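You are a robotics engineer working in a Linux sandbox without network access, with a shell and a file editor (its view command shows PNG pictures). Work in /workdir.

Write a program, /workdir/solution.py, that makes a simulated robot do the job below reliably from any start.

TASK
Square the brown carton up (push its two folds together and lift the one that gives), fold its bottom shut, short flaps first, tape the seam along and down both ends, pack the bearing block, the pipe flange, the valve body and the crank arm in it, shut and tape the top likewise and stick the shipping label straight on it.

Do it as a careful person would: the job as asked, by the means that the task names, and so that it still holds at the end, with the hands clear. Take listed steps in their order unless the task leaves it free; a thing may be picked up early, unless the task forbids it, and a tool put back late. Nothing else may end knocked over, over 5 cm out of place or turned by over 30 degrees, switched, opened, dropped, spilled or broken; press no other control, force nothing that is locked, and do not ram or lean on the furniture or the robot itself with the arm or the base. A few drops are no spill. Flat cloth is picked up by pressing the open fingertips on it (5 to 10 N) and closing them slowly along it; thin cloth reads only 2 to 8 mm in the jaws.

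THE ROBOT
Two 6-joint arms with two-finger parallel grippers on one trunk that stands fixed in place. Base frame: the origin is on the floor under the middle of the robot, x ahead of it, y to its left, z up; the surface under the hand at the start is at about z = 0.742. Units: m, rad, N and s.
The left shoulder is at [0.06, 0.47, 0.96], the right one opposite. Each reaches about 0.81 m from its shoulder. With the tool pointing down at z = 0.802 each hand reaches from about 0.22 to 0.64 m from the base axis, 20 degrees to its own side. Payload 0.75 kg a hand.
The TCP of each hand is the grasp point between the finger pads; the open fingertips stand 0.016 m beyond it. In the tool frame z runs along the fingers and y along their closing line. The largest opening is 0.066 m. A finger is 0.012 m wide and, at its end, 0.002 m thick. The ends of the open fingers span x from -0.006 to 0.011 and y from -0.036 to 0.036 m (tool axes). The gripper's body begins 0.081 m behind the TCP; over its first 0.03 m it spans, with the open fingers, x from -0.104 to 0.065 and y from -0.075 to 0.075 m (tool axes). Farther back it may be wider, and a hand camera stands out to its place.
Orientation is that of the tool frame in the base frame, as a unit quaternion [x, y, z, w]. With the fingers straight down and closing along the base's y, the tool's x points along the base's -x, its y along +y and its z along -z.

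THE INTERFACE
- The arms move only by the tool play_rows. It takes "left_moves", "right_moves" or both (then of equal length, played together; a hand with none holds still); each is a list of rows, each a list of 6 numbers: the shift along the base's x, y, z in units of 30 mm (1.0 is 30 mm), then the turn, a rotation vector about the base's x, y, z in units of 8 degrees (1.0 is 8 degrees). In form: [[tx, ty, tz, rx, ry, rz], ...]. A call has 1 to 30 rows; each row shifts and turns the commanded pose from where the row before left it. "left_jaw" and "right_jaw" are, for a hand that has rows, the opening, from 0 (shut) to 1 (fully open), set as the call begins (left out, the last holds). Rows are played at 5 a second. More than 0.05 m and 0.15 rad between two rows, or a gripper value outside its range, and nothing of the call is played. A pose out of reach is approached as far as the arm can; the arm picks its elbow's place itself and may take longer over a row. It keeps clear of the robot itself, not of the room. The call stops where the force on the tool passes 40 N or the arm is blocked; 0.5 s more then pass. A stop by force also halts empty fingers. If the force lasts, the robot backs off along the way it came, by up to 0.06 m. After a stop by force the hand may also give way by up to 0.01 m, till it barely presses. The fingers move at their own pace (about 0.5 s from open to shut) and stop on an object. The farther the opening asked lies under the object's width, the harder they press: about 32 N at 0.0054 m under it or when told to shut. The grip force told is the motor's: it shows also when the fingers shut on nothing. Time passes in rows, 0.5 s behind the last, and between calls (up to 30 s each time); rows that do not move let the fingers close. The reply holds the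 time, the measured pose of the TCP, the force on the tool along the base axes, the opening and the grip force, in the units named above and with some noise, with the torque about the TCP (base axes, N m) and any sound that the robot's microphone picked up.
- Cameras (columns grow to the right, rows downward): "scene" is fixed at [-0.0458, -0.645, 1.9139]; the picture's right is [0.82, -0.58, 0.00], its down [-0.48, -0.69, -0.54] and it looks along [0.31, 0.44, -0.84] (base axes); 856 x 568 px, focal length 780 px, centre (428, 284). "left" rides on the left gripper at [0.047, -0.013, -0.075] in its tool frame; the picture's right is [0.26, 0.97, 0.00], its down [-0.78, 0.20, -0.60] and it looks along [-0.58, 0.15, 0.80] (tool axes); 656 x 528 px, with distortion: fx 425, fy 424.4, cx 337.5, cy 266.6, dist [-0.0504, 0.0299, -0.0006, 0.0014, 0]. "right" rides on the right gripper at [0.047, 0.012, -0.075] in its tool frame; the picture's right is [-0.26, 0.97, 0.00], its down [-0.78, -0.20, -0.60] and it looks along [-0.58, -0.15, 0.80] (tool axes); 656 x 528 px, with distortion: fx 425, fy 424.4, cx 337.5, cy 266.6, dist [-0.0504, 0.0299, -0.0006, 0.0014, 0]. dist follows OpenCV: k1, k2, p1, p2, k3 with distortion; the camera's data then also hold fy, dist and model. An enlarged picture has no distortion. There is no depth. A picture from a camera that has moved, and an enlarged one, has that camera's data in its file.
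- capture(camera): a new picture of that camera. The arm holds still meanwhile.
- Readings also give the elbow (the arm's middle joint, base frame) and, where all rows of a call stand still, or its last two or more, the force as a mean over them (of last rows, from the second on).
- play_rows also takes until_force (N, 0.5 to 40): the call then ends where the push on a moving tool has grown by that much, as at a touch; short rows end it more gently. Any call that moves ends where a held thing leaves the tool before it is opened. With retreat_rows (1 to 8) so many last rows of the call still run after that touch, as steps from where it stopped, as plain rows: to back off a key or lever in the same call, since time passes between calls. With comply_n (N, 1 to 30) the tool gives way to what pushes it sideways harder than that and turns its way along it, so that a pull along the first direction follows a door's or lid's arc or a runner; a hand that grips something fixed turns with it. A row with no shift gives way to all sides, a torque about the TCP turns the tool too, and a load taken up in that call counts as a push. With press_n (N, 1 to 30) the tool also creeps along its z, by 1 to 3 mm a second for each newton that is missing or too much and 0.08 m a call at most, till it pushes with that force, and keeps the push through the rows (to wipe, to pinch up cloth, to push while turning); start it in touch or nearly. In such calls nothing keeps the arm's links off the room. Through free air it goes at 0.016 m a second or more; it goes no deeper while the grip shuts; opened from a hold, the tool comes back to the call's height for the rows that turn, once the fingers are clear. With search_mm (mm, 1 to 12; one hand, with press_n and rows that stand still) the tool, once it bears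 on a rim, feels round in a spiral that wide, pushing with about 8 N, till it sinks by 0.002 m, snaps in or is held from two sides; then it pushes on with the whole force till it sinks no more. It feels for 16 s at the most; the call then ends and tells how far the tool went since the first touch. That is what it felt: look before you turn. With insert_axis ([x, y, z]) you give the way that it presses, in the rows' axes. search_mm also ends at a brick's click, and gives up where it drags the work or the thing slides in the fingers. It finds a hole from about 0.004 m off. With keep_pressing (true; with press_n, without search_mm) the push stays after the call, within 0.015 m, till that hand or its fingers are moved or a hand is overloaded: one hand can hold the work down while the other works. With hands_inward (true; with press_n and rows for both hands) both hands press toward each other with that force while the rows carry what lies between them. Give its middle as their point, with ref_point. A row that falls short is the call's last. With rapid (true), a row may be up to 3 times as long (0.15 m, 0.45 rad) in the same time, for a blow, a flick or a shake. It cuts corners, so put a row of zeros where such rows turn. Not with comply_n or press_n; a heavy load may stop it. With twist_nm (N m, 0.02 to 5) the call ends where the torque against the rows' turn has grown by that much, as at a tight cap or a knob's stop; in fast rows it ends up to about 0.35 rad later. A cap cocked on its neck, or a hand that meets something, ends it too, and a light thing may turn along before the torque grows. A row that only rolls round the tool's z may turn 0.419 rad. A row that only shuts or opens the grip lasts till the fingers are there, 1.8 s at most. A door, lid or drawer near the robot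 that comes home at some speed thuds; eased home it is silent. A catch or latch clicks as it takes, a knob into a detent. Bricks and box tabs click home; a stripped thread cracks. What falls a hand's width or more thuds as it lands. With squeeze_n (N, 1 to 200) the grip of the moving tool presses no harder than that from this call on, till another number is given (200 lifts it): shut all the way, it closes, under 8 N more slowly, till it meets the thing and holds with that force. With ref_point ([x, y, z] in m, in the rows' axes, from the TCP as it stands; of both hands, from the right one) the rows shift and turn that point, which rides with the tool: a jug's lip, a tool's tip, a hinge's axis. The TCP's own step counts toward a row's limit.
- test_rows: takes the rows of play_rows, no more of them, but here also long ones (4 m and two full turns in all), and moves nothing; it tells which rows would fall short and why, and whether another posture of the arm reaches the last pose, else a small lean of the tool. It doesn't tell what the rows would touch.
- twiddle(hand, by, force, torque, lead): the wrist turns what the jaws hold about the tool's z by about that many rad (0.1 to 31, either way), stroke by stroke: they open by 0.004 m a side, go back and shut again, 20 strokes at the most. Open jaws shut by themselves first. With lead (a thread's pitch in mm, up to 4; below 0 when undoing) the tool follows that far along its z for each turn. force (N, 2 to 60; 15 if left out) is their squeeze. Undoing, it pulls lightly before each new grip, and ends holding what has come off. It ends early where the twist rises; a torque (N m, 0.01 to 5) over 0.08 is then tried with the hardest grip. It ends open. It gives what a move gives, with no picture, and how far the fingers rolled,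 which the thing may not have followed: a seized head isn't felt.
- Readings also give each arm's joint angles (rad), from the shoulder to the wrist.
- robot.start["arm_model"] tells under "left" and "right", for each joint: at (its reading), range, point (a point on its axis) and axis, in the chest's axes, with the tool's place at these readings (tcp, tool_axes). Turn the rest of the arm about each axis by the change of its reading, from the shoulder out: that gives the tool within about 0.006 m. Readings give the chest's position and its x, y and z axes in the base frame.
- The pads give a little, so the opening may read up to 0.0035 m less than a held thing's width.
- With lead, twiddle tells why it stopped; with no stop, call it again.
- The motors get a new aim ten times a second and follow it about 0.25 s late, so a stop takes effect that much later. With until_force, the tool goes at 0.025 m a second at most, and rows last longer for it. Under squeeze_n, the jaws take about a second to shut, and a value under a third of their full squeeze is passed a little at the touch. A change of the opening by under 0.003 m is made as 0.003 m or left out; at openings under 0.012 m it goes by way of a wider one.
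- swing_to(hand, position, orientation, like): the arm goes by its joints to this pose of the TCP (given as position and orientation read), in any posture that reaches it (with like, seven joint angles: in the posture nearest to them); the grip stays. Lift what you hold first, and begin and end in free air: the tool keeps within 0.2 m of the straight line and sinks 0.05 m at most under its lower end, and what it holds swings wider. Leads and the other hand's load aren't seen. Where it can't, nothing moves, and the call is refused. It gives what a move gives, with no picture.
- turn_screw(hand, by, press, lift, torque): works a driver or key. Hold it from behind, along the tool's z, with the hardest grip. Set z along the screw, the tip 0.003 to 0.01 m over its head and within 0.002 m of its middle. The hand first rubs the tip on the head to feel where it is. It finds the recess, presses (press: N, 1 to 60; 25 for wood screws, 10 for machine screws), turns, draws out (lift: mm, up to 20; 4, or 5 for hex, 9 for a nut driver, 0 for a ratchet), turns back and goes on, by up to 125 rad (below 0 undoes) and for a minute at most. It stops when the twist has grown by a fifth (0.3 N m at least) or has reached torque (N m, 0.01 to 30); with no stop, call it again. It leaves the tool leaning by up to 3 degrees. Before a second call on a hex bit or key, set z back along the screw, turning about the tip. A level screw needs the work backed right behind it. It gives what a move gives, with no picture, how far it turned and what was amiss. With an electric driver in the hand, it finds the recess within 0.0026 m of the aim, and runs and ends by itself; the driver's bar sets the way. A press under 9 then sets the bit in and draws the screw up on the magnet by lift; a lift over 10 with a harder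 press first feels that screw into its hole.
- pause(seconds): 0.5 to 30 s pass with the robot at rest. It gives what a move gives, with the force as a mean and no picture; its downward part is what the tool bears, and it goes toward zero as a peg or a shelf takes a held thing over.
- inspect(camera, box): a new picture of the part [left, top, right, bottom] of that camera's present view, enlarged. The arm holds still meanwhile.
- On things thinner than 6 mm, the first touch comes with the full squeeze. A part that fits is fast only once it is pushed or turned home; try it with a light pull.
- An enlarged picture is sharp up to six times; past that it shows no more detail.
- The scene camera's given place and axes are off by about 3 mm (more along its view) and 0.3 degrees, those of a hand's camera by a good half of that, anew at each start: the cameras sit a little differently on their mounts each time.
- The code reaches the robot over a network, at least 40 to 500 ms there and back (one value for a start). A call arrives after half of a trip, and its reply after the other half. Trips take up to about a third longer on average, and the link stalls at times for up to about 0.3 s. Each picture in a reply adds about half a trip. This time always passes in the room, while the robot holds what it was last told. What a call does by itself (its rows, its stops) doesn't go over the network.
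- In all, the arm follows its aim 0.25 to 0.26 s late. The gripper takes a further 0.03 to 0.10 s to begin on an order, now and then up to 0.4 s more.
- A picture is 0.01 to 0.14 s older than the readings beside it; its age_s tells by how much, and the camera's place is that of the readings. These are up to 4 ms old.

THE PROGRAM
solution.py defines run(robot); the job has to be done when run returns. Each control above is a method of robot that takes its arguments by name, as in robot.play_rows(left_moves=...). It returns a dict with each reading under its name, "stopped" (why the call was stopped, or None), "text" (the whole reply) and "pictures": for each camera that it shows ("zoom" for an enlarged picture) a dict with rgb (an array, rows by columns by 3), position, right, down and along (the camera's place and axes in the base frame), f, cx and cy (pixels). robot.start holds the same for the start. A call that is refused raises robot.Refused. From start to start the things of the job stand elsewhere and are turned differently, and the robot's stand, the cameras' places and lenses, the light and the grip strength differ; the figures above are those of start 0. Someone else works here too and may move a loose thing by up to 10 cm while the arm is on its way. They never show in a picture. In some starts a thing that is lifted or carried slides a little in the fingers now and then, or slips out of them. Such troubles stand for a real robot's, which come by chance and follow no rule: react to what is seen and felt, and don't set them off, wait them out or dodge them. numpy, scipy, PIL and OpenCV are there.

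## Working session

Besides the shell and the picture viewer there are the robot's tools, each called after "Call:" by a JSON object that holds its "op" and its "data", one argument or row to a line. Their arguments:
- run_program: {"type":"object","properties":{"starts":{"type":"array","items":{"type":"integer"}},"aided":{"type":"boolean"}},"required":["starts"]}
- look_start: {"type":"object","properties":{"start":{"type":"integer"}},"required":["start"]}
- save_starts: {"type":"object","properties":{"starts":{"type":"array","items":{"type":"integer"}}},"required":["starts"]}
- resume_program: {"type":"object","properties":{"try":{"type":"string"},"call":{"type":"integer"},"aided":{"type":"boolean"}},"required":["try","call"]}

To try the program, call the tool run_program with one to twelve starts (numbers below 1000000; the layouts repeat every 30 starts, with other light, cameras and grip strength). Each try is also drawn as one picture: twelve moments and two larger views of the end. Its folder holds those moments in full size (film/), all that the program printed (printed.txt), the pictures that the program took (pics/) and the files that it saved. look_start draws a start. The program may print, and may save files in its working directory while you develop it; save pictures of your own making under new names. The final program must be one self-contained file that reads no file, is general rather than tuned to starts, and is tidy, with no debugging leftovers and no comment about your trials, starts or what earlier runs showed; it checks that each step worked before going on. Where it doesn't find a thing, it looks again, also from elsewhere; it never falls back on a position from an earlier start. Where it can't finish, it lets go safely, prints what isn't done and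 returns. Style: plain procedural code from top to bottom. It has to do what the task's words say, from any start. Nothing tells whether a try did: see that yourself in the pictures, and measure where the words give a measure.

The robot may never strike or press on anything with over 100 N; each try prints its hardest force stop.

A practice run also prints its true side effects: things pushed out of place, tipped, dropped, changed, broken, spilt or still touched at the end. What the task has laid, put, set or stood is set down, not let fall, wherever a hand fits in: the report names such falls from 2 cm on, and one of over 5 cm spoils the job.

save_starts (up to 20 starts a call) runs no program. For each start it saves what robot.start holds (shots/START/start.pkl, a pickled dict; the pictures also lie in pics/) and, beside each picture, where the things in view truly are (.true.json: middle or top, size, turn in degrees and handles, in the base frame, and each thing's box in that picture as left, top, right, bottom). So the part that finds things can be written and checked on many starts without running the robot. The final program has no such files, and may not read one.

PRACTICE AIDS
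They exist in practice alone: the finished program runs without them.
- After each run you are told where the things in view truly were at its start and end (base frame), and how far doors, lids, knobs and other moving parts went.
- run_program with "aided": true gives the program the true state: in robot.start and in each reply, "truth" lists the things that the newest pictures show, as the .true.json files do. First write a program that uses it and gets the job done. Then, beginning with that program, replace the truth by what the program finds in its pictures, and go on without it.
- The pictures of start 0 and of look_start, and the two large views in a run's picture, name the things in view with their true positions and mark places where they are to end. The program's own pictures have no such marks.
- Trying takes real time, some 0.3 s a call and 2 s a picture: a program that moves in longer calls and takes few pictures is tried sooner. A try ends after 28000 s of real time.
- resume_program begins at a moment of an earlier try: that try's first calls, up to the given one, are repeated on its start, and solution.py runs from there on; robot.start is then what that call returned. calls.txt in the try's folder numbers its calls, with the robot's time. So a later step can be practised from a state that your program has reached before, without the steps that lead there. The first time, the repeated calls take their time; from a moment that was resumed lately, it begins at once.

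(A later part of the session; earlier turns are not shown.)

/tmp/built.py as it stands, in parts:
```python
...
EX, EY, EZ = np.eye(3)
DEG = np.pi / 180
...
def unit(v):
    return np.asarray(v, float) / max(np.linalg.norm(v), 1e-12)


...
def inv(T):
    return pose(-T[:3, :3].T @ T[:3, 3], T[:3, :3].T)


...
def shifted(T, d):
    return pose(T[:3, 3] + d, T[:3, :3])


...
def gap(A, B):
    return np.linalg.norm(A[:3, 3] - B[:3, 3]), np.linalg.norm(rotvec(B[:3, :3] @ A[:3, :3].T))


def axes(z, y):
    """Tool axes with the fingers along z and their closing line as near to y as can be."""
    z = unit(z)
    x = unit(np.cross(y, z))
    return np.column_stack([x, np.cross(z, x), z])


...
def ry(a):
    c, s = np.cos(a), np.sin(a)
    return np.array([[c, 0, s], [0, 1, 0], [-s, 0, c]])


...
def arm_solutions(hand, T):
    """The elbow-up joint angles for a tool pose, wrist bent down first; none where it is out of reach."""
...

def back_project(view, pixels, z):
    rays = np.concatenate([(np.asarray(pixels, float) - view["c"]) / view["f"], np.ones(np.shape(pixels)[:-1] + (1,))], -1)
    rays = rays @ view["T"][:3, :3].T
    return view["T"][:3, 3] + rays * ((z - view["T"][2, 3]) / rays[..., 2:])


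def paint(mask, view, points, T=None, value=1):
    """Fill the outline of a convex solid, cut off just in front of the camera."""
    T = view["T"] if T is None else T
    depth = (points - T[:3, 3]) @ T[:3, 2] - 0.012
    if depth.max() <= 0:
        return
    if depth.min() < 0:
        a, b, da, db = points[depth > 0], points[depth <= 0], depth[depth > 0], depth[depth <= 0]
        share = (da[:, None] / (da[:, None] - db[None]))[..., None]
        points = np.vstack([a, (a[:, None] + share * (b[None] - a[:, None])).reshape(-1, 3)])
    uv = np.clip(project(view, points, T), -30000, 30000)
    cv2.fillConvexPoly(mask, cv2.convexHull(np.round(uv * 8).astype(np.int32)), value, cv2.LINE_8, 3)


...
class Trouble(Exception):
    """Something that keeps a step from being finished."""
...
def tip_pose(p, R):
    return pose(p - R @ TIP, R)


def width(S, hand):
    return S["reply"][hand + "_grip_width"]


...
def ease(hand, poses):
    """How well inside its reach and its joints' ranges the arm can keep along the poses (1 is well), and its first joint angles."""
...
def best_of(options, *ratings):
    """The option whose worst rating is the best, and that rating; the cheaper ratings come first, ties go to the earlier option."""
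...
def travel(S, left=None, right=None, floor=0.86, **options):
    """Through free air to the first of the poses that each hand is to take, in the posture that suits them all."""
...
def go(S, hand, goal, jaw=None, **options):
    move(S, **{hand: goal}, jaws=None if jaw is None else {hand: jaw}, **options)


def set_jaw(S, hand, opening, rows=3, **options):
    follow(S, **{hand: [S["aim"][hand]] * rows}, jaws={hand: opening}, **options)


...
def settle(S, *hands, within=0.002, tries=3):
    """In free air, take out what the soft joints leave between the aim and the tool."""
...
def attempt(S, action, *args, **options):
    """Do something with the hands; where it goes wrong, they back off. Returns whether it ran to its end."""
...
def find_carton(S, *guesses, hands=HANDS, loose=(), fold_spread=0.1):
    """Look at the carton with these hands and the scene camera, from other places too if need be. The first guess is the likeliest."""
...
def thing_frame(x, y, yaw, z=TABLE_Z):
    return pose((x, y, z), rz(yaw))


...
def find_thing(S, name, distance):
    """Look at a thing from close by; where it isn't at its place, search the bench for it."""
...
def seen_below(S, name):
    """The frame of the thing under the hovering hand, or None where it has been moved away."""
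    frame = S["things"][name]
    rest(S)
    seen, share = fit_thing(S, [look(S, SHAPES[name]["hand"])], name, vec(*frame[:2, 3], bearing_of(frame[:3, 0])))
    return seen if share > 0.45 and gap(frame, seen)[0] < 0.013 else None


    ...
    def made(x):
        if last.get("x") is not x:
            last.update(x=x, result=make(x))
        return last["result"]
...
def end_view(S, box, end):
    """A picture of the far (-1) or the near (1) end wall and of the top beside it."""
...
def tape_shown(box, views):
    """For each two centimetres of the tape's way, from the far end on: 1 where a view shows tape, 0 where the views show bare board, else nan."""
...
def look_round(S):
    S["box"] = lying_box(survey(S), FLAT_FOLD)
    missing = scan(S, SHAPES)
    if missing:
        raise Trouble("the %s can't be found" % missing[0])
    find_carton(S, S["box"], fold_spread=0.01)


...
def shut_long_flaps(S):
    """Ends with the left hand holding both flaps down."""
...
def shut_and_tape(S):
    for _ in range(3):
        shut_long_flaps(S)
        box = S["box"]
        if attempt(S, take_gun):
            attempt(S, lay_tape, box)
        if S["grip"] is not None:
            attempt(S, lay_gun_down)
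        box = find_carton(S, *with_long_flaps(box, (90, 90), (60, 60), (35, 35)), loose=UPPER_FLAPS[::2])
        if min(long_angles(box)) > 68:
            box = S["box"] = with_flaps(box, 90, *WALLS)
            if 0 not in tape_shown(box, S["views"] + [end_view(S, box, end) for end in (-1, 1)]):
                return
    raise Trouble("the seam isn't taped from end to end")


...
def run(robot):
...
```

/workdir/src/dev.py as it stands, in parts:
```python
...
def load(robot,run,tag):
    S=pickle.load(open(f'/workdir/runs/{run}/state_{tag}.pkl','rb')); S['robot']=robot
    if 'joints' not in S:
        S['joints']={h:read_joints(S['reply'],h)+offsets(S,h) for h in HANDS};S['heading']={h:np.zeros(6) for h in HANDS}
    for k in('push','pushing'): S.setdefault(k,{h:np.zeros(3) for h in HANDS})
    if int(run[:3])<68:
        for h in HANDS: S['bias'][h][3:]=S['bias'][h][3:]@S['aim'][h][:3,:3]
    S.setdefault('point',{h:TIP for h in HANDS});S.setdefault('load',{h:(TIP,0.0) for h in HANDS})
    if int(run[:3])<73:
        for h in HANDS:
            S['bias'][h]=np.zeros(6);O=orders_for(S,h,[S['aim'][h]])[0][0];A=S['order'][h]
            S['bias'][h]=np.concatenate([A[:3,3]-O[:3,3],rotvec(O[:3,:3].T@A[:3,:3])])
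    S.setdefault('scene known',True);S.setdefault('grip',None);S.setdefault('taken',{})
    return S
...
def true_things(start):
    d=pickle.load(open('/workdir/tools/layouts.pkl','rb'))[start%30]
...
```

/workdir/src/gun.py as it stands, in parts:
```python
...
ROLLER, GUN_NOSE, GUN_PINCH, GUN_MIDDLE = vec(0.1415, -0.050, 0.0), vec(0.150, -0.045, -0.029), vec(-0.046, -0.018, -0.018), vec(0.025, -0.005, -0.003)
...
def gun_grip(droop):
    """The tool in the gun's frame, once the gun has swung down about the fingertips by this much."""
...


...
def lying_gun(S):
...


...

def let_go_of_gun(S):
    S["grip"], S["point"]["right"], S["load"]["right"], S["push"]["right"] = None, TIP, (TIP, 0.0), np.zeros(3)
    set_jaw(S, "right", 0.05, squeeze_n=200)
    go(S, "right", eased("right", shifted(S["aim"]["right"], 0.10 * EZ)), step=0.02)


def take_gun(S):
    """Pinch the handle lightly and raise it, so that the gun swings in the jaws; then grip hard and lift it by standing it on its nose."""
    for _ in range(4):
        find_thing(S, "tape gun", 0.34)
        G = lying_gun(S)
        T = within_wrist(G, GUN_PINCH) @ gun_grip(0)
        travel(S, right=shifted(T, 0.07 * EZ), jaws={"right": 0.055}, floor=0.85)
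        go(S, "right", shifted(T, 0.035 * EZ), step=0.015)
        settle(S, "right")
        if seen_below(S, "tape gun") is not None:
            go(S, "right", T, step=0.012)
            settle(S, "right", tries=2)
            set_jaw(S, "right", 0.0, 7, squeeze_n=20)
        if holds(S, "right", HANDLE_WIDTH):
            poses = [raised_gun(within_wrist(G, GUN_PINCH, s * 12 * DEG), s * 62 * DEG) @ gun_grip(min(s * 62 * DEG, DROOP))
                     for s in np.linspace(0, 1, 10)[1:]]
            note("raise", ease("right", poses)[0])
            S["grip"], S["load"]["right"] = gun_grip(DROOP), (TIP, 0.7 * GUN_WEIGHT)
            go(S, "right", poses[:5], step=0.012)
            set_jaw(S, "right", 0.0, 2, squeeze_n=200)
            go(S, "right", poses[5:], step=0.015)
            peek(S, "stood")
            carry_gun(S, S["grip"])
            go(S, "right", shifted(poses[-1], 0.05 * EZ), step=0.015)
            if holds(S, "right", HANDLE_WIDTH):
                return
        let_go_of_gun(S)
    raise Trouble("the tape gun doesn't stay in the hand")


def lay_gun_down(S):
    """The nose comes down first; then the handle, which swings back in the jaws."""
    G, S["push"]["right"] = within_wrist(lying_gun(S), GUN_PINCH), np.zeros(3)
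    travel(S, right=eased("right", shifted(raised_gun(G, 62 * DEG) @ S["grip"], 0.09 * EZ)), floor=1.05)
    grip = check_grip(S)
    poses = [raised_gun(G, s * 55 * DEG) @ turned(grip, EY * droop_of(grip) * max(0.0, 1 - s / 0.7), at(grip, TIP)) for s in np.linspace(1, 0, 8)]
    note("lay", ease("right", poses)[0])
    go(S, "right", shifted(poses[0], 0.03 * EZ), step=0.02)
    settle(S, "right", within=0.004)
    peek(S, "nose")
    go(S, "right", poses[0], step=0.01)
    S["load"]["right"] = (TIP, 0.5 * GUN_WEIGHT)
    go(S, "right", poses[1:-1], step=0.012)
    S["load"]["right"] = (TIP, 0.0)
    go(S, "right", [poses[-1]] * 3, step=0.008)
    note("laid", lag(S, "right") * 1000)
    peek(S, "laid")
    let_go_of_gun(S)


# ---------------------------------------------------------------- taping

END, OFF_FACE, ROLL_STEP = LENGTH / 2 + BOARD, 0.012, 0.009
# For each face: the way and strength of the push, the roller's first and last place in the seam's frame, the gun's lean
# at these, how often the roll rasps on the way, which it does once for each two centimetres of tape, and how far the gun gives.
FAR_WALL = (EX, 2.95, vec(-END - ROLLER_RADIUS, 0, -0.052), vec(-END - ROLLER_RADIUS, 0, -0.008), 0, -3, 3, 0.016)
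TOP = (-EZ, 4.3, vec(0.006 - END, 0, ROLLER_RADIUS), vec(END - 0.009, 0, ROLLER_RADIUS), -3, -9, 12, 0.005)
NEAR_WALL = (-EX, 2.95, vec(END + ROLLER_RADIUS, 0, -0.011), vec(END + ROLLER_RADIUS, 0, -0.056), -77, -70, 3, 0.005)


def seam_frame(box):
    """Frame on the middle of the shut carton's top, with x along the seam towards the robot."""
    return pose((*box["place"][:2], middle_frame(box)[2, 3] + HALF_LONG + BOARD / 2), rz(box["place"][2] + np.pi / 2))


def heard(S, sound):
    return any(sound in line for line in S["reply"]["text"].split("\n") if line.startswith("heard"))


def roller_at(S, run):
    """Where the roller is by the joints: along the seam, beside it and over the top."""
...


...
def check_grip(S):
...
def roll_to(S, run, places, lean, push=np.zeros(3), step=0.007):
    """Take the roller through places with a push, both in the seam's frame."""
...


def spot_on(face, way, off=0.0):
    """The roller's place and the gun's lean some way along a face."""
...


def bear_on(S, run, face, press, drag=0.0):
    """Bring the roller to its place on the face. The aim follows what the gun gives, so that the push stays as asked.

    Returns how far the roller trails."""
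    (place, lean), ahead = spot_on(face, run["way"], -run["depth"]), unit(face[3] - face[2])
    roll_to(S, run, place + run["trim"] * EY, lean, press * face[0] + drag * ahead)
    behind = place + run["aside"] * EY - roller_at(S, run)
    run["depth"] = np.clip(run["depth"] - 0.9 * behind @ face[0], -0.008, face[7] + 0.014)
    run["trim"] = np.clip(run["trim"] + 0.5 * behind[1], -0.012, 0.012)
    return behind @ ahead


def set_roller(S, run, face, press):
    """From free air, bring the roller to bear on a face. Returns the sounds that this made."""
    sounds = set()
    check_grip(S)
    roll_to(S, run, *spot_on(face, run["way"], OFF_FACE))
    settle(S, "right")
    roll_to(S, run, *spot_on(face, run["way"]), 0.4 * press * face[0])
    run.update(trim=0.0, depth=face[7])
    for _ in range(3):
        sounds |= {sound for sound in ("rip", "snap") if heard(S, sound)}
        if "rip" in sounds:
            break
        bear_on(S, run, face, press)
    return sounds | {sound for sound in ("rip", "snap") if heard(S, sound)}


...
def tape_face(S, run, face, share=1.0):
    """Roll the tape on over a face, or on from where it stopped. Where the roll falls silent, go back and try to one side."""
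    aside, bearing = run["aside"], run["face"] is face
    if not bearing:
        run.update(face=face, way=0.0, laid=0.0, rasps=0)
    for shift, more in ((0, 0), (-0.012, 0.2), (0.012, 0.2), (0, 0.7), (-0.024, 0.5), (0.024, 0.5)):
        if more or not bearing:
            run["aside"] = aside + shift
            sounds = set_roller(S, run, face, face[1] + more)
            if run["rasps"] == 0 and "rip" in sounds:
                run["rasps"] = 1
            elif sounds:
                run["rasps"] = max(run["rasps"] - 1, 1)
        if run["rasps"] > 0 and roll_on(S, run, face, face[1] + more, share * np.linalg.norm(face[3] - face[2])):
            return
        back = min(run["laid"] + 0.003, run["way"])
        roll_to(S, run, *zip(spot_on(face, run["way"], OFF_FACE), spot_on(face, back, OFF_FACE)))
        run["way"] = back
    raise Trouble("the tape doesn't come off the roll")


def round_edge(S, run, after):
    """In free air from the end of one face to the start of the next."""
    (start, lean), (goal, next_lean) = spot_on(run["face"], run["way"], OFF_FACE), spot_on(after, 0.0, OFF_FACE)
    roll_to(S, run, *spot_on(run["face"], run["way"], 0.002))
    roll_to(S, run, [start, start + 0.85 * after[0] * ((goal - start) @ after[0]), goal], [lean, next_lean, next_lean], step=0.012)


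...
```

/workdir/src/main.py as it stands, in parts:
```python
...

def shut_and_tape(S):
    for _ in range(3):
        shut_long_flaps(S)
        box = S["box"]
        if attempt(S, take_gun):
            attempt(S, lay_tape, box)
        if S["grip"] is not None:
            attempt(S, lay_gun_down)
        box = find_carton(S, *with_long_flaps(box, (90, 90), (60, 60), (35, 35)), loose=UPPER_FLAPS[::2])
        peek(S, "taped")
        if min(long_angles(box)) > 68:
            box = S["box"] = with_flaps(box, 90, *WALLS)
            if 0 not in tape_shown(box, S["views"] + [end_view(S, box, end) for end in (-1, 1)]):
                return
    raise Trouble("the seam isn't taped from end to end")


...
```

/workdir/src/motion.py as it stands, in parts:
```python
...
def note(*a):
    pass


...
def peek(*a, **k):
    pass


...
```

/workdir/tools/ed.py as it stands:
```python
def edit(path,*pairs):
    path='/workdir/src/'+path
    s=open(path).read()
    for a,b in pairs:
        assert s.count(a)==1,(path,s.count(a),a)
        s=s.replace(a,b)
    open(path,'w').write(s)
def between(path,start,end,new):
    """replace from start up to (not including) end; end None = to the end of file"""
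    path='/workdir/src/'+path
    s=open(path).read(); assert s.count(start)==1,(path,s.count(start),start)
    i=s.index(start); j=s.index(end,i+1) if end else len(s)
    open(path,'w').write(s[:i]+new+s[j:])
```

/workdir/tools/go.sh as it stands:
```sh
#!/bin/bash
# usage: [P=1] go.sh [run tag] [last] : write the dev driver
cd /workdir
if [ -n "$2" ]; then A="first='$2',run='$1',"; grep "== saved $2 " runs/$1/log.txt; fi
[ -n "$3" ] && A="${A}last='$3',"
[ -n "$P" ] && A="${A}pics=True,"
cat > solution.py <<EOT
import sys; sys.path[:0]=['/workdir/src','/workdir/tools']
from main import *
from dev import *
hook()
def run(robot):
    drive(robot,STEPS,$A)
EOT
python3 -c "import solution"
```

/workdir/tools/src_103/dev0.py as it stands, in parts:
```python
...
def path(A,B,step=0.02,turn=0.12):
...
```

View /tmp/o.png

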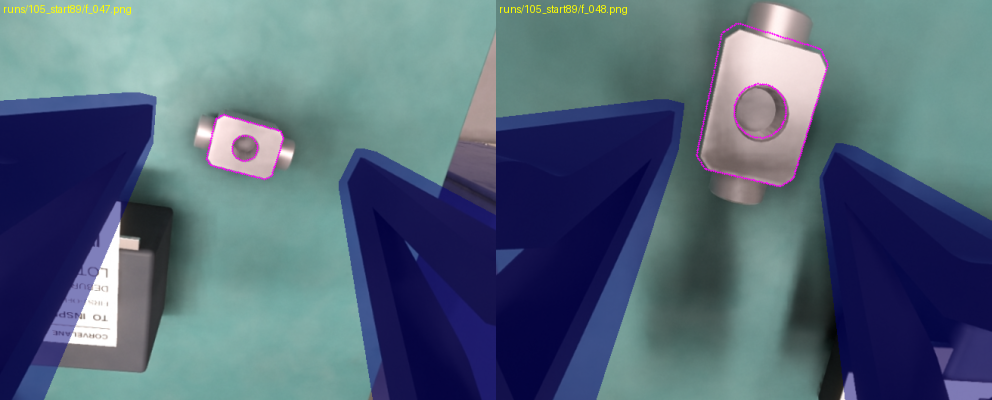

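```bash
cd /workdir; ls runs/105_start63 | grep -v "^f_\|^state\|^s_" ; for r in runs/10[235]_start*; do echo $r $(grep "^spot tape gun" $r/log.txt | awk '$NF>0.5{gsub(/[][,]/,"");printf "(%.3f %.3f %.0f) ",$4,$5,$6*57.3}'); done; python3 - <<'EOF'
import sys; sys.path[:0]=['src','tools']
from main import *
from dev import *
o=[]
for s in range(30):
    t=true_things(s).get('red tape gun')
    if not t: o.append((s,None)); continue
    G=thing_frame(*t['centre'][:2],t['yaw']*DEG,TABLE_Z+.029)
    try: o.append((s,round(t['centre'][0],2),round(t['centre'][1],2),round(t['yaw']),round(arm_solutions('right',G@gun_grip(0))[0][5]/DEG)))
    except Exception as e: o.append((s,'x'))
print(o)
EOF
```

```text
calls.txt
film
film.png
log.txt
pics
printed.txt
solution.py
runs/102_start45 (0.528 -0.376 13) (0.529 -0.377 13) (0.518 -0.367 27)
runs/102_start51 (0.590 -0.412 1)
runs/102_start52 (0.472 -0.326 9)
runs/102_start54 (0.572 -0.390 19) (0.573 -0.390 19) (0.571 -0.384 26)
runs/103_start62 (0.520 -0.378 9) (0.519 -0.379 9) (0.508 -0.374 27)
runs/103_start64 (0.474 -0.366 19) (0.472 -0.367 19)
runs/103_start81 (0.588 -0.414 1) (0.590 -0.413 1) (0.595 -0.422 -12)
runs/103_start82 (0.472 -0.328 9) (0.472 -0.327 9) (0.478 -0.335 -1)
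runs/105_start63 (0.534 -0.342 14) (0.534 -0.341 14) (0.525 -0.319 36)
runs/105_start64 (0.472 -0.366 19) (0.473 -0.367 19) (0.466 -0.365 31)
runs/105_start65 (0.562 -0.352 -1) (0.562 -0.350 -1) (0.562 -0.353 -7)
runs/105_start87 (0.610 -0.346 3) (0.611 -0.347 3) (0.617 -0.356 -4)
runs/105_start89 (0.538 -0.356 21) (0.538 -0.354 21)
[(0, None), (1, None), (2, None), (3, None), (4, None), (5, None), (6, None), (7, None), (8, None), (9, None), (10, None), (11, None), (12, None), (13, None), (14, None), (15, None), (16, None), (17, None), (18, None), (19, None), (20, None), (21, None), (22, None), (23, None), (24, None), (25, None), (26, 0.55, -0.4, 2, -175), (27, None), (28, None), (29, None)]
```

```bash
cd /workdir; python3 - <<'EOF'
import sys; sys.path[:0]=['tools']
from ed import *
edit('things.py',('share > 0.45 and gap','share > 0.25 and gap'))
edit('gun.py',('''        find_thing(S, "tape gun", 0.34)
        G = lying_gun(S)
''','''        before = S["things"]["tape gun"]
        S["gun's place"] = find_thing(S, "tape gun", 0.34) @ inv(before) @ S["gun's place"]
        G = lying_gun(S)
'''),
('''        let_go_of_gun(S)
    raise Trouble("the tape gun doesn't stay in the hand")''','''        touched = width(S, "right") < 0.045
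        let_go_of_gun(S)
        if touched:
            find_thing(S, "tape gun", 0.34)
    raise Trouble("the tape gun doesn't stay in the hand")'''),
('''    peek(S, "laid")
    let_go_of_gun(S)
''','''    peek(S, "laid")
    let_go_of_gun(S)


def straighten_gun(S):
    """Where the gun has come to lie askew, slide it back to its place by its handle."""
    for _ in range(2):
        frame, goal = find_thing(S, "tape gun", 0.34), S["gun's place"]
        note("gun off", gap(frame, goal)[0], gap(frame, goal)[1] / DEG)
        if np.all(np.less(gap(frame, goal), (0.03, 21 * DEG))):
            return
        grips = [tip_pose(GUN_PINCH - GUN_NOSE[2] * EZ, ry(-lean * DEG) @ axes(-EZ, EY)) for lean in (0, 15, 30)]
        grip = best_of(grips, lambda grip: ease("right", [frame @ grip, goal @ grip])[0] / 0.5)[0]
        travel(S, right=shifted(frame @ grip, 0.07 * EZ), jaws={"right": 0.055}, floor=0.85)
        go(S, "right", shifted(frame @ grip, 0.035 * EZ), step=0.015)
        settle(S, "right")
        go(S, "right", frame @ grip, step=0.012)
        set_jaw(S, "right", 0.0, 5)
        go(S, "right", [goal @ grip] * 3, step=0.008, turn=0.06)
        let_go_of_gun(S)
'''),
('''        back = min(run["laid"] + 0.003, run["way"])
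''','''        if more and face is not TOP and run["rasps"] == face[6] - 1:
            return
        back = min(run["laid"] + 0.003, run["way"])
'''),
('''    """Roll the tape on over a face, or on from where it stopped. Where the roll falls silent, go back and try to one side."""''',
'''    """Roll the tape on over a face, or on from where it stopped. Where the roll falls silent, go back and try to one side.

    On a wall two rasps may run into one, so a single missing one is tried for only once."""'''))
edit('main.py',('''    find_carton(S, S["box"], fold_spread=0.01)
''','''    S["gun's place"] = S["things"]["tape gun"]
    find_carton(S, S["box"], fold_spread=0.01)
'''),('''    for _ in range(3):
        shut_long_flaps(S)''','''    for passes in range(3):
        shut_long_flaps(S)'''),('''            attempt(S, lay_gun_down)
''','''            attempt(S, lay_gun_down)
        attempt(S, straighten_gun)
'''),('''            if 0 not in tape_shown(box, S["views"] + [end_view(S, box, end) for end in (-1, 1)]):''','''            shown = tape_shown(box, S["views"] + [end_view(S, box, end) for end in (-1, 1)])
            if 0 not in (shown[1:-1] if passes else shown):'''))
edit('dev.py',("S.setdefault('taken',{})","S.setdefault('taken',{});S.setdefault(\"gun's place\",S['things'].get('tape gun'))"))
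import re
for f in 'gun.py',:
    s=open('src/'+f).read(); s=re.sub(r'\brun\b(?=[\[,)]| = |\.update)','tape',s); open('src/'+f,'w').write(s)
between('vision.py','def back_project(','def paint(','')
EOF
grep -n "\brun\b" src/gun.py; python3 tools/build.py /tmp/built.py | grep -v "idle\|shadows"; grep "== saved" runs/105_start63/log.txt; tools/go.sh 105_start63 short1 tape1
```

```text
258:    On a wall two rasps may run into one, so a single missing one is tried for only once."""
unused: [] twice: []
2586 lines, longest 184
== saved seen call 58 t 105.0
== saved square call 113 t 221.9
== saved up call 133 t 255.4
== saved short1 call 165 t 311.5
== saved tape1 call 354 t 577.9
== saved over call 402 t 646.7
== saved open call 438 t 700.2
== saved packed call 572 t 912.6
== saved short2 call 604 t 959.4
== saved tape2 call 767 t 1214.2
== saved label call 867 t 1364.2
== saved short1 call 165 t 311.5
```

```bash
cd /workdir; python3 - <<'EOF'
import sys; sys.path[:0]=['tools']
from ed import *
edit('main.py',('''        if S["grip"] is not None:
            attempt(S, lay_gun_down)
        attempt(S, straighten_gun)
''','''        put_gun_back(S)
'''),('''def shut_and_tape(S):''','''def put_gun_back(S):
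    for _ in range(4):
        if S["grip"] is None:
            attempt(S, straighten_gun)
            return
        attempt(S, lay_gun_down)
    raise Trouble("the tape gun can't be laid down")


def shut_and_tape(S):'''))
EOF
tools/go.sh 105_start63 short1 tape1
```

```text
== saved short1 call 165 t 311.5
```

Call:
{"op": "resume_program", "data": {
  "try": "105_start63",
  "call": 165,
  "aided": true
}}

```text
start 63: the program ran to its end; ended at 566 s after 172 calls; force stops 0; side effects: none; picture: runs/106_start63/film.png
truly, at the start (base frame, m): brown carton middle [0.393, -0.025, 0.744], turned -77.0 degrees; bearing block middle [0.323, 0.351, 0.754], turned 129.0 degrees; brown carton inside top [0.349, -0.035, 0.82], turned -77.0 degrees; pipe flange middle [0.288, -0.272, 0.756], turned -89.0 degrees; valve body middle [0.308, 0.479, 0.757], turned 122.0 degrees; crank arm middle [0.334, -0.504, 0.752], turned 36.0 degrees; shipping label middle [0.45, 0.308, 0.815], turned -100.0 degrees; brown carton back wall middle [0.426, -0.171, 0.753], turned to 178.0 degrees (shut 90.0, open 0.0); brown carton back bottom flap middle [0.339, -0.191, 0.753], turned to 0.0 degrees (shut 90.0, open 0.0); brown carton back top flap middle [0.513, -0.152, 0.753], turned to 0.0 degrees (shut 90.0, open 0.0); brown carton front bottom flap middle [0.306, -0.045, 0.744], turned to 0.0 degrees (shut 90.0, open 0.0); brown carton left wall middle [0.385, 0.009, 0.75], turned to 2.0 degrees (shut 90.0, open 0.0); brown carton left bottom flap middle [0.302, -0.01, 0.75], turned to 0.0 degrees (shut 90.0, open 0.0); brown carton front top flap middle [0.479, -0.005, 0.744], turned to 0.0 degrees (shut 90.0, open 0.0); brown carton left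 top flap middle [0.468, 0.028, 0.75], turned to 0.0 degrees (shut 90.0, open 0.0); red tape gun middle [0.532, -0.345, 0.769], turned 15.0 degrees
truly, at the end (base frame, m): brown carton middle [0.407, 0.002, 0.868], turned 151.0 degrees; bearing block middle [0.323, 0.351, 0.754], turned 129.0 degrees; brown carton inside top [0.369, -0.065, 0.913], turned 151.0 degrees; pipe flange middle [0.288, -0.272, 0.756], turned -89.0 degrees; valve body middle [0.308, 0.479, 0.757], turned 122.0 degrees; crank arm middle [0.334, -0.504, 0.752], turned 36.0 degrees; shipping label middle [0.45, 0.308, 0.815], turned -100.0 degrees; brown carton right bottom flap middle [0.301, -0.029, 0.915], turned to 90.3 degrees (shut 90.0, open 0.0); brown carton right wall middle [0.269, -0.009, 0.868], turned to 87.4 degrees (shut 90.0, open 0.0); brown carton back bottom flap middle [0.345, -0.096, 0.919], turned to 90.0 degrees (shut 90.0, open 0.0); brown carton front bottom flap middle [0.388, -0.032, 0.919], turned to 90.3 degrees (shut 90.0, open 0.0); brown carton right top flap middle [0.269, -0.009, 0.784], turned to -0.0 degrees (shut 90.0, open 0.0); brown carton back wall middle [0.326, -0.129, 0.868], turned to 92.6 degrees (shut 90.0, open 0.0); brown carton back top flap middle [0.327, -0.129, 0.78], turned to 0.8 degrees (shut 90.0, open 0.0); brown carton front top flap middle [0.407, 0.001, 0.78], turned to 0.7 degrees (shut 90.0, open 0.0); red tape gun middle [0.526, -0.331, 0.769], turned 34.0 degrees
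truly, parts that move: brown carton back wall turns from 90 (shut) to 0 (open) degrees: 178 at the start, 45 to 178 on the way, 92.6 at the end; brown carton back bottom flap turns from 90 (shut) to 0 (open) degrees: 0 at the start, 0 to 90.3 on the way, 90 at the end; brown carton back top flap turns from 90 (shut) to 0 (open) degrees: 0 at the start, -2.4 to 4.9 on the way, 0.8 at the end; brown carton front bottom flap turns from 90 (shut) to 0 (open) degrees: 0 at the start, 0 to 90.3 on the way, 90.3 at the end; brown carton left wall turns from 90 (shut) to 0 (open) degrees: 2 at the start, 2 to 135 on the way, 87.4 at the end; brown carton left bottom flap turns from 90 (shut) to 0 (open) degrees: 0 at the start, 0 to 154.4 on the way, 90.9 at the end; brown carton front top flap turns from 90 (shut) to 0 (open) degrees: 0 at the start, -0.9 to 3.7 on the way, 0.7 at the end; brown carton left top flap turns from 90 (shut) to 0 (open) degrees: 0 at the start, 0 to 0 on the way, -0 at the end
```

```bash
cd /workdir; cat tools/tape.sh; tools/tape.sh runs/106_start63; grep "^grip\|gun off" runs/106_start63/log.txt | cut -c1-120
```

```text
#!/bin/bash
for r in "$@"; do echo $r; grep "^r \|^grip\|^edge\|^near\|^tape \[\|^far\|^middle\|^stood\|^!!" $r/log.txt | awk '/^stood/{printf "\n"; next} /^grip/{printf "[g%.0f] ", $8; next} /^r /{ if ($7+0!=0 || $8+0!=0) { y=$14; if (y>100) y-=154; if (!(k++) ) printf "(a%s y%s x%s)",$3,y,$2; if ($NF=="rip") printf "R"; else if ($0~/snap/) printf "S"; else printf "." } else k=0; next} /^tape/{n=0; for(i=2;i<=NF;i++){v=$i; gsub(/[][,]/,"",v); printf (v=="nan"?"?":(v>0.18?"#":"_"))}; printf " "; next} {printf " %s ", $1}' | cut -c1-900; echo; done
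runs/106_start63

[g46] [g46] (a0 y-1 x-125)....[g45] (a-12 y-15 x-125).R.R..R far [g46] (a-12 y-16 x-107)..R.R.R.R.R.R.R. middle R.R.R..R...[g45] (a-24 y-29 x82).......[g45] (a0 y-2 x82).....R edge [g44] (a0 y-1 x125)RR.R near [g41] ...S[g45] ################## 

grip [1.2074, -0.3456, -1.382] [0.1319, -6.7922, -0.6711] 45.7904 0.6861
grip [-0.1206, -0.0861, -0.1262] [0.1773, -0.259, -0.0973] 46.0483 0.657
grip [-1.0145, 0.1873, -0.7651] [-0.259, 0.5718, -0.5331] 45.4746 0.6203
grip [-1.7066, -0.1332, -0.2031] [0.0788, -0.0832, 0.604] 45.5618 0.6337
grip [-0.1509, 0.284, 0.0842] [-0.177, 0.3892, 0.3583] 45.1747 0.668
grip [-0.0811, -0.0125, 0.1113] [-0.143, 0.3037, 0.4653] 44.872 0.644
grip [0.1753, -0.1443, -0.3907] [-0.2249, 0.7151, 0.1399] 44.1571 0.6588
grip [-1.3899, 0.7107, 1.0919] [-0.4878, 2.8233, 2.0974] 41.3187 0.6388
grip [0.4048, -0.4738, 0.1589] [0.1061, -4.1521, 0.4038] 45.4664 0.6907
gun off 0.0153 19.0813
```

```bash
cd /workdir; grep "^r " runs/106_start63/log.txt | head -22 | cut -c1-90; grep "^r " runs/106_start63/log.txt | tail -16 | cut -c1-90
```

```text
r -147 0 -52 L0 P 0.0 0.0 lag 1 1 -1 [y -3 t91]
r -137 0 -52 L0 P 0.0 0.0 lag 0 2 0 [y -3 t91]
r -125 0 -52 L0 P 1.2 0.0 lag 3 0 2 [y -1 t91]
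r -109 0 -52 L0 P 3.0 0.0 lag -0 -1 0 [y -1 t91]
r -109 0 -52 L0 P 3.0 0.0 lag 0 -2 1 [y -1 t91]
r -109 0 -52 L0 P 3.0 0.0 lag -1 -2 0 [y -1 t91]
r -137 0 -52 L0 P 0.0 0.0 lag 2 1 2 [y -3 t91]
r -137 -12 -52 L0 P 0.0 0.0 lag -0 1 4 [y -16 t91]
r -125 -12 -52 L0 P 1.3 0.0 lag 1 0 -2 [y -15 t91]
r -109 -12 -52 L0 P 3.2 0.0 lag -1 -1 -3 [y -15 t91] rip
r -108 -12 -43 L0 P 3.2 0.6 lag -0 -2 -1 [y -14 t91]
r -108 -13 -34 L-1 P 3.2 0.5 lag -0 -1 0 [y -14 t91] rip
r -108 -13 -25 L-1 P 3.2 0.5 lag -0 -2 -0 [y -14 t91]
r -108 -13 -16 L-2 P 3.2 0.5 lag 0 -1 -1 [y -15 t91]
r -108 -13 -8 L-3 P 3.2 0.4 lag -0 -1 0 [y -15 t91] rip
r -127 -12 -8 L-3 P 0.0 0.0 lag 1 -0 1 [y -14 t91]
r -107 -12 24 L-3 P 0.0 0.0 lag 1 1 -2 [y -16 t91]
r -107 -12 24 L-3 P 0.0 0.0 lag 1 1 -1 [y -16 t91]
r -107 -12 12 L-3 P -0.0 -1.7 lag 1 1 -1 [y -16 t91]
r -107 -12 7 L-3 P 0.0 -4.3 lag 2 2 -5 [y -15 t91]
r -107 -10 11 L-3 P 0.0 -4.3 lag 1 -1 -0 [y -13 t91] rip
r -98 -12 12 L-3 P 0.0 -4.3 lag 3 -1 0 [y -15 t91]
r 82 -2 11 L-8 P 0.0 -4.5 lag -0 -5 0 [y 1 t90]
r 91 -3 11 L-8 P 0.0 -4.5 lag 4 -4 -0 [y -1 t90]
r 100 -3 11 L-8 P 0.4 -4.5 lag -1 -5 0 [y -2 t90] rip
r 100 0 14 L-8 P 0.0 0.0 lag -2 -2 1 [y 0 t90]
r 137 0 -11 L-77 P 0.0 0.0 lag 1 -8 3 [y 9 yaw -1]
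r 137 0 -11 L-77 P 0.0 0.0 lag 0 -8 2 [y 8 yaw -1]
r 125 0 -11 L-77 P -1.2 -0.0 lag 0 1 -1 [y -1 yaw 0] rip
r 120 0 -19 L-75 P -3.0 -0.6 lag 0 0 -3 [y 8 yaw -2] rip
r 120 0 -28 L-74 P -3.0 -0.9 lag 0 -2 -1 [y 11 yaw -3]
r 120 0 -38 L-72 P -3.0 -1.0 lag 1 -1 -1 [y 11 yaw -3] rip
r 119 0 -58 L-62 P -2.3 -1.0 lag 0 -1 -1 [y 8 yaw -2]
r 119 0 -58 L-52 P -2.3 -1.0 lag 2 -1 -1 [y 9 yaw -2]
r 119 0 -58 L-46 P -2.3 -1.0 lag 4 -1 -1 [y 9 yaw -2]
r 119 0 -58 L-41 P -2.3 -1.0 lag 3 -2 -0 [y 9 yaw -2] snap
r 160 0 -58 L-41 P 0.0 0.0 lag -2 -0 0 [y 6 yaw -1]
r 150 30 50 L-30 P 0.0 0.0 lag -4 4 -2 [y 28 t91]
```

```bash
cd /workdir; python3 - <<'EOF'
import sys; sys.path[:0]=['tools']
from ed import *
between('gun.py','def bear_on(','def round_edge(','''def bear_on(S, tape, face, drag=0.0):
    """Bring the roller to its place on the face. The aim follows what the gun gives, so that the push stays as asked.

    Returns how far the roller trails."""
    (place, lean), ahead = spot_on(face, tape["way"], -tape["depth"]), unit(face[3] - face[2])
    roll_to(S, tape, place + tape["trim"] * EY, lean, tape["press"] * face[0] + drag * ahead)
    behind = place + tape["aside"] * EY - roller_at(S, tape)
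    tape["depth"] = np.clip(tape["depth"] - 0.9 * behind @ face[0], -0.008, face[7] + 0.016)
    tape["trim"] = np.clip(tape["trim"] + 0.5 * behind[1], -0.012, 0.012)
    return behind @ ahead


def set_roller(S, tape, face, press):
    """From free air, bring the roller to bear on a face, harder and harder till the roll rasps. Returns the sounds that this made."""
    sounds = set()
    check_grip(S)
    roll_to(S, tape, *spot_on(face, tape["way"], OFF_FACE))
    settle(S, "right")
    roll_to(S, tape, *spot_on(face, tape["way"]), 0.4 * press * face[0])
    tape.update(trim=0.0, depth=face[7], press=press)
    for more in (0.0, 0.0, 0.25, 0.25 * (tape["rasps"] == 0), 0.25 * (tape["rasps"] == 0)):
        sounds |= {sound for sound in ("rip", "snap") if heard(S, sound)}
        if "rip" in sounds:
            break
        tape["press"] += more
        bear_on(S, tape, face)
    return sounds | {sound for sound in ("rip", "snap") if heard(S, sound)}


def roll_on(S, tape, face, until):
    """Roll while the tape comes off. Returns whether it did so all the way."""
    drag = 0.6 * (face is not TOP)
    while tape["way"] < until and tape["rasps"] < face[6]:
        tape["way"] = min(tape["way"] + ROLL_STEP, until)
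        behind = bear_on(S, tape, face, drag)
        drag = np.clip(drag + 90 * behind, -1.0, 4.0)
        if heard(S, "snap") or tape["way"] - behind - tape["laid"] > 0.033 and not heard(S, "rip"):
            return False
        if heard(S, "rip"):
            tape["laid"], tape["rasps"] = tape["way"] - behind, tape["rasps"] + 1
    return tape["rasps"] == face[6] or until - tape["laid"] < (0.024 if face is TOP else 0.012)


def tape_face(S, tape, face, share=1.0):
    """Roll the tape on over a face, or on from where it stopped. Where the roll falls silent, go back and try again, also to one side.

    On a wall two rasps may run into one, so a single missing one is tried for only once."""
    bearing = tape["face"] is face
    if not bearing:
        tape.update(face=face, way=0.0, laid=0.0, rasps=0)
    for aside, more in ((0, 0), (0, 0.2), (-0.011, 0.2), (0.011, 0.2), (-0.022, 0.4), (0.022, 0.4)):
        if more or not bearing:
            tape["aside"] = aside
            sounds = set_roller(S, tape, face, face[1] + more)
            if tape["rasps"] == 0 and "rip" in sounds:
                tape["rasps"] = 1
            elif sounds:
                tape["rasps"] = max(tape["rasps"] - 1, 1)
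        if tape["rasps"] > 0 and roll_on(S, tape, face, share * np.linalg.norm(face[3] - face[2])):
            return
        if more and face is not TOP and tape["rasps"] == face[6] - 1:
            return
        back = min(tape["laid"] + 0.003, tape["way"])
        roll_to(S, tape, *zip(spot_on(face, tape["way"], OFF_FACE), spot_on(face, back, OFF_FACE)))
        tape["way"] = back
    raise Trouble("the tape doesn't come off the roll")


''')
edit('gun.py',('FAR_WALL = (EX, 2.95,','FAR_WALL = (EX, 3.1,'))
EOF
tools/go.sh "" ""
```

```text
(no output)
```

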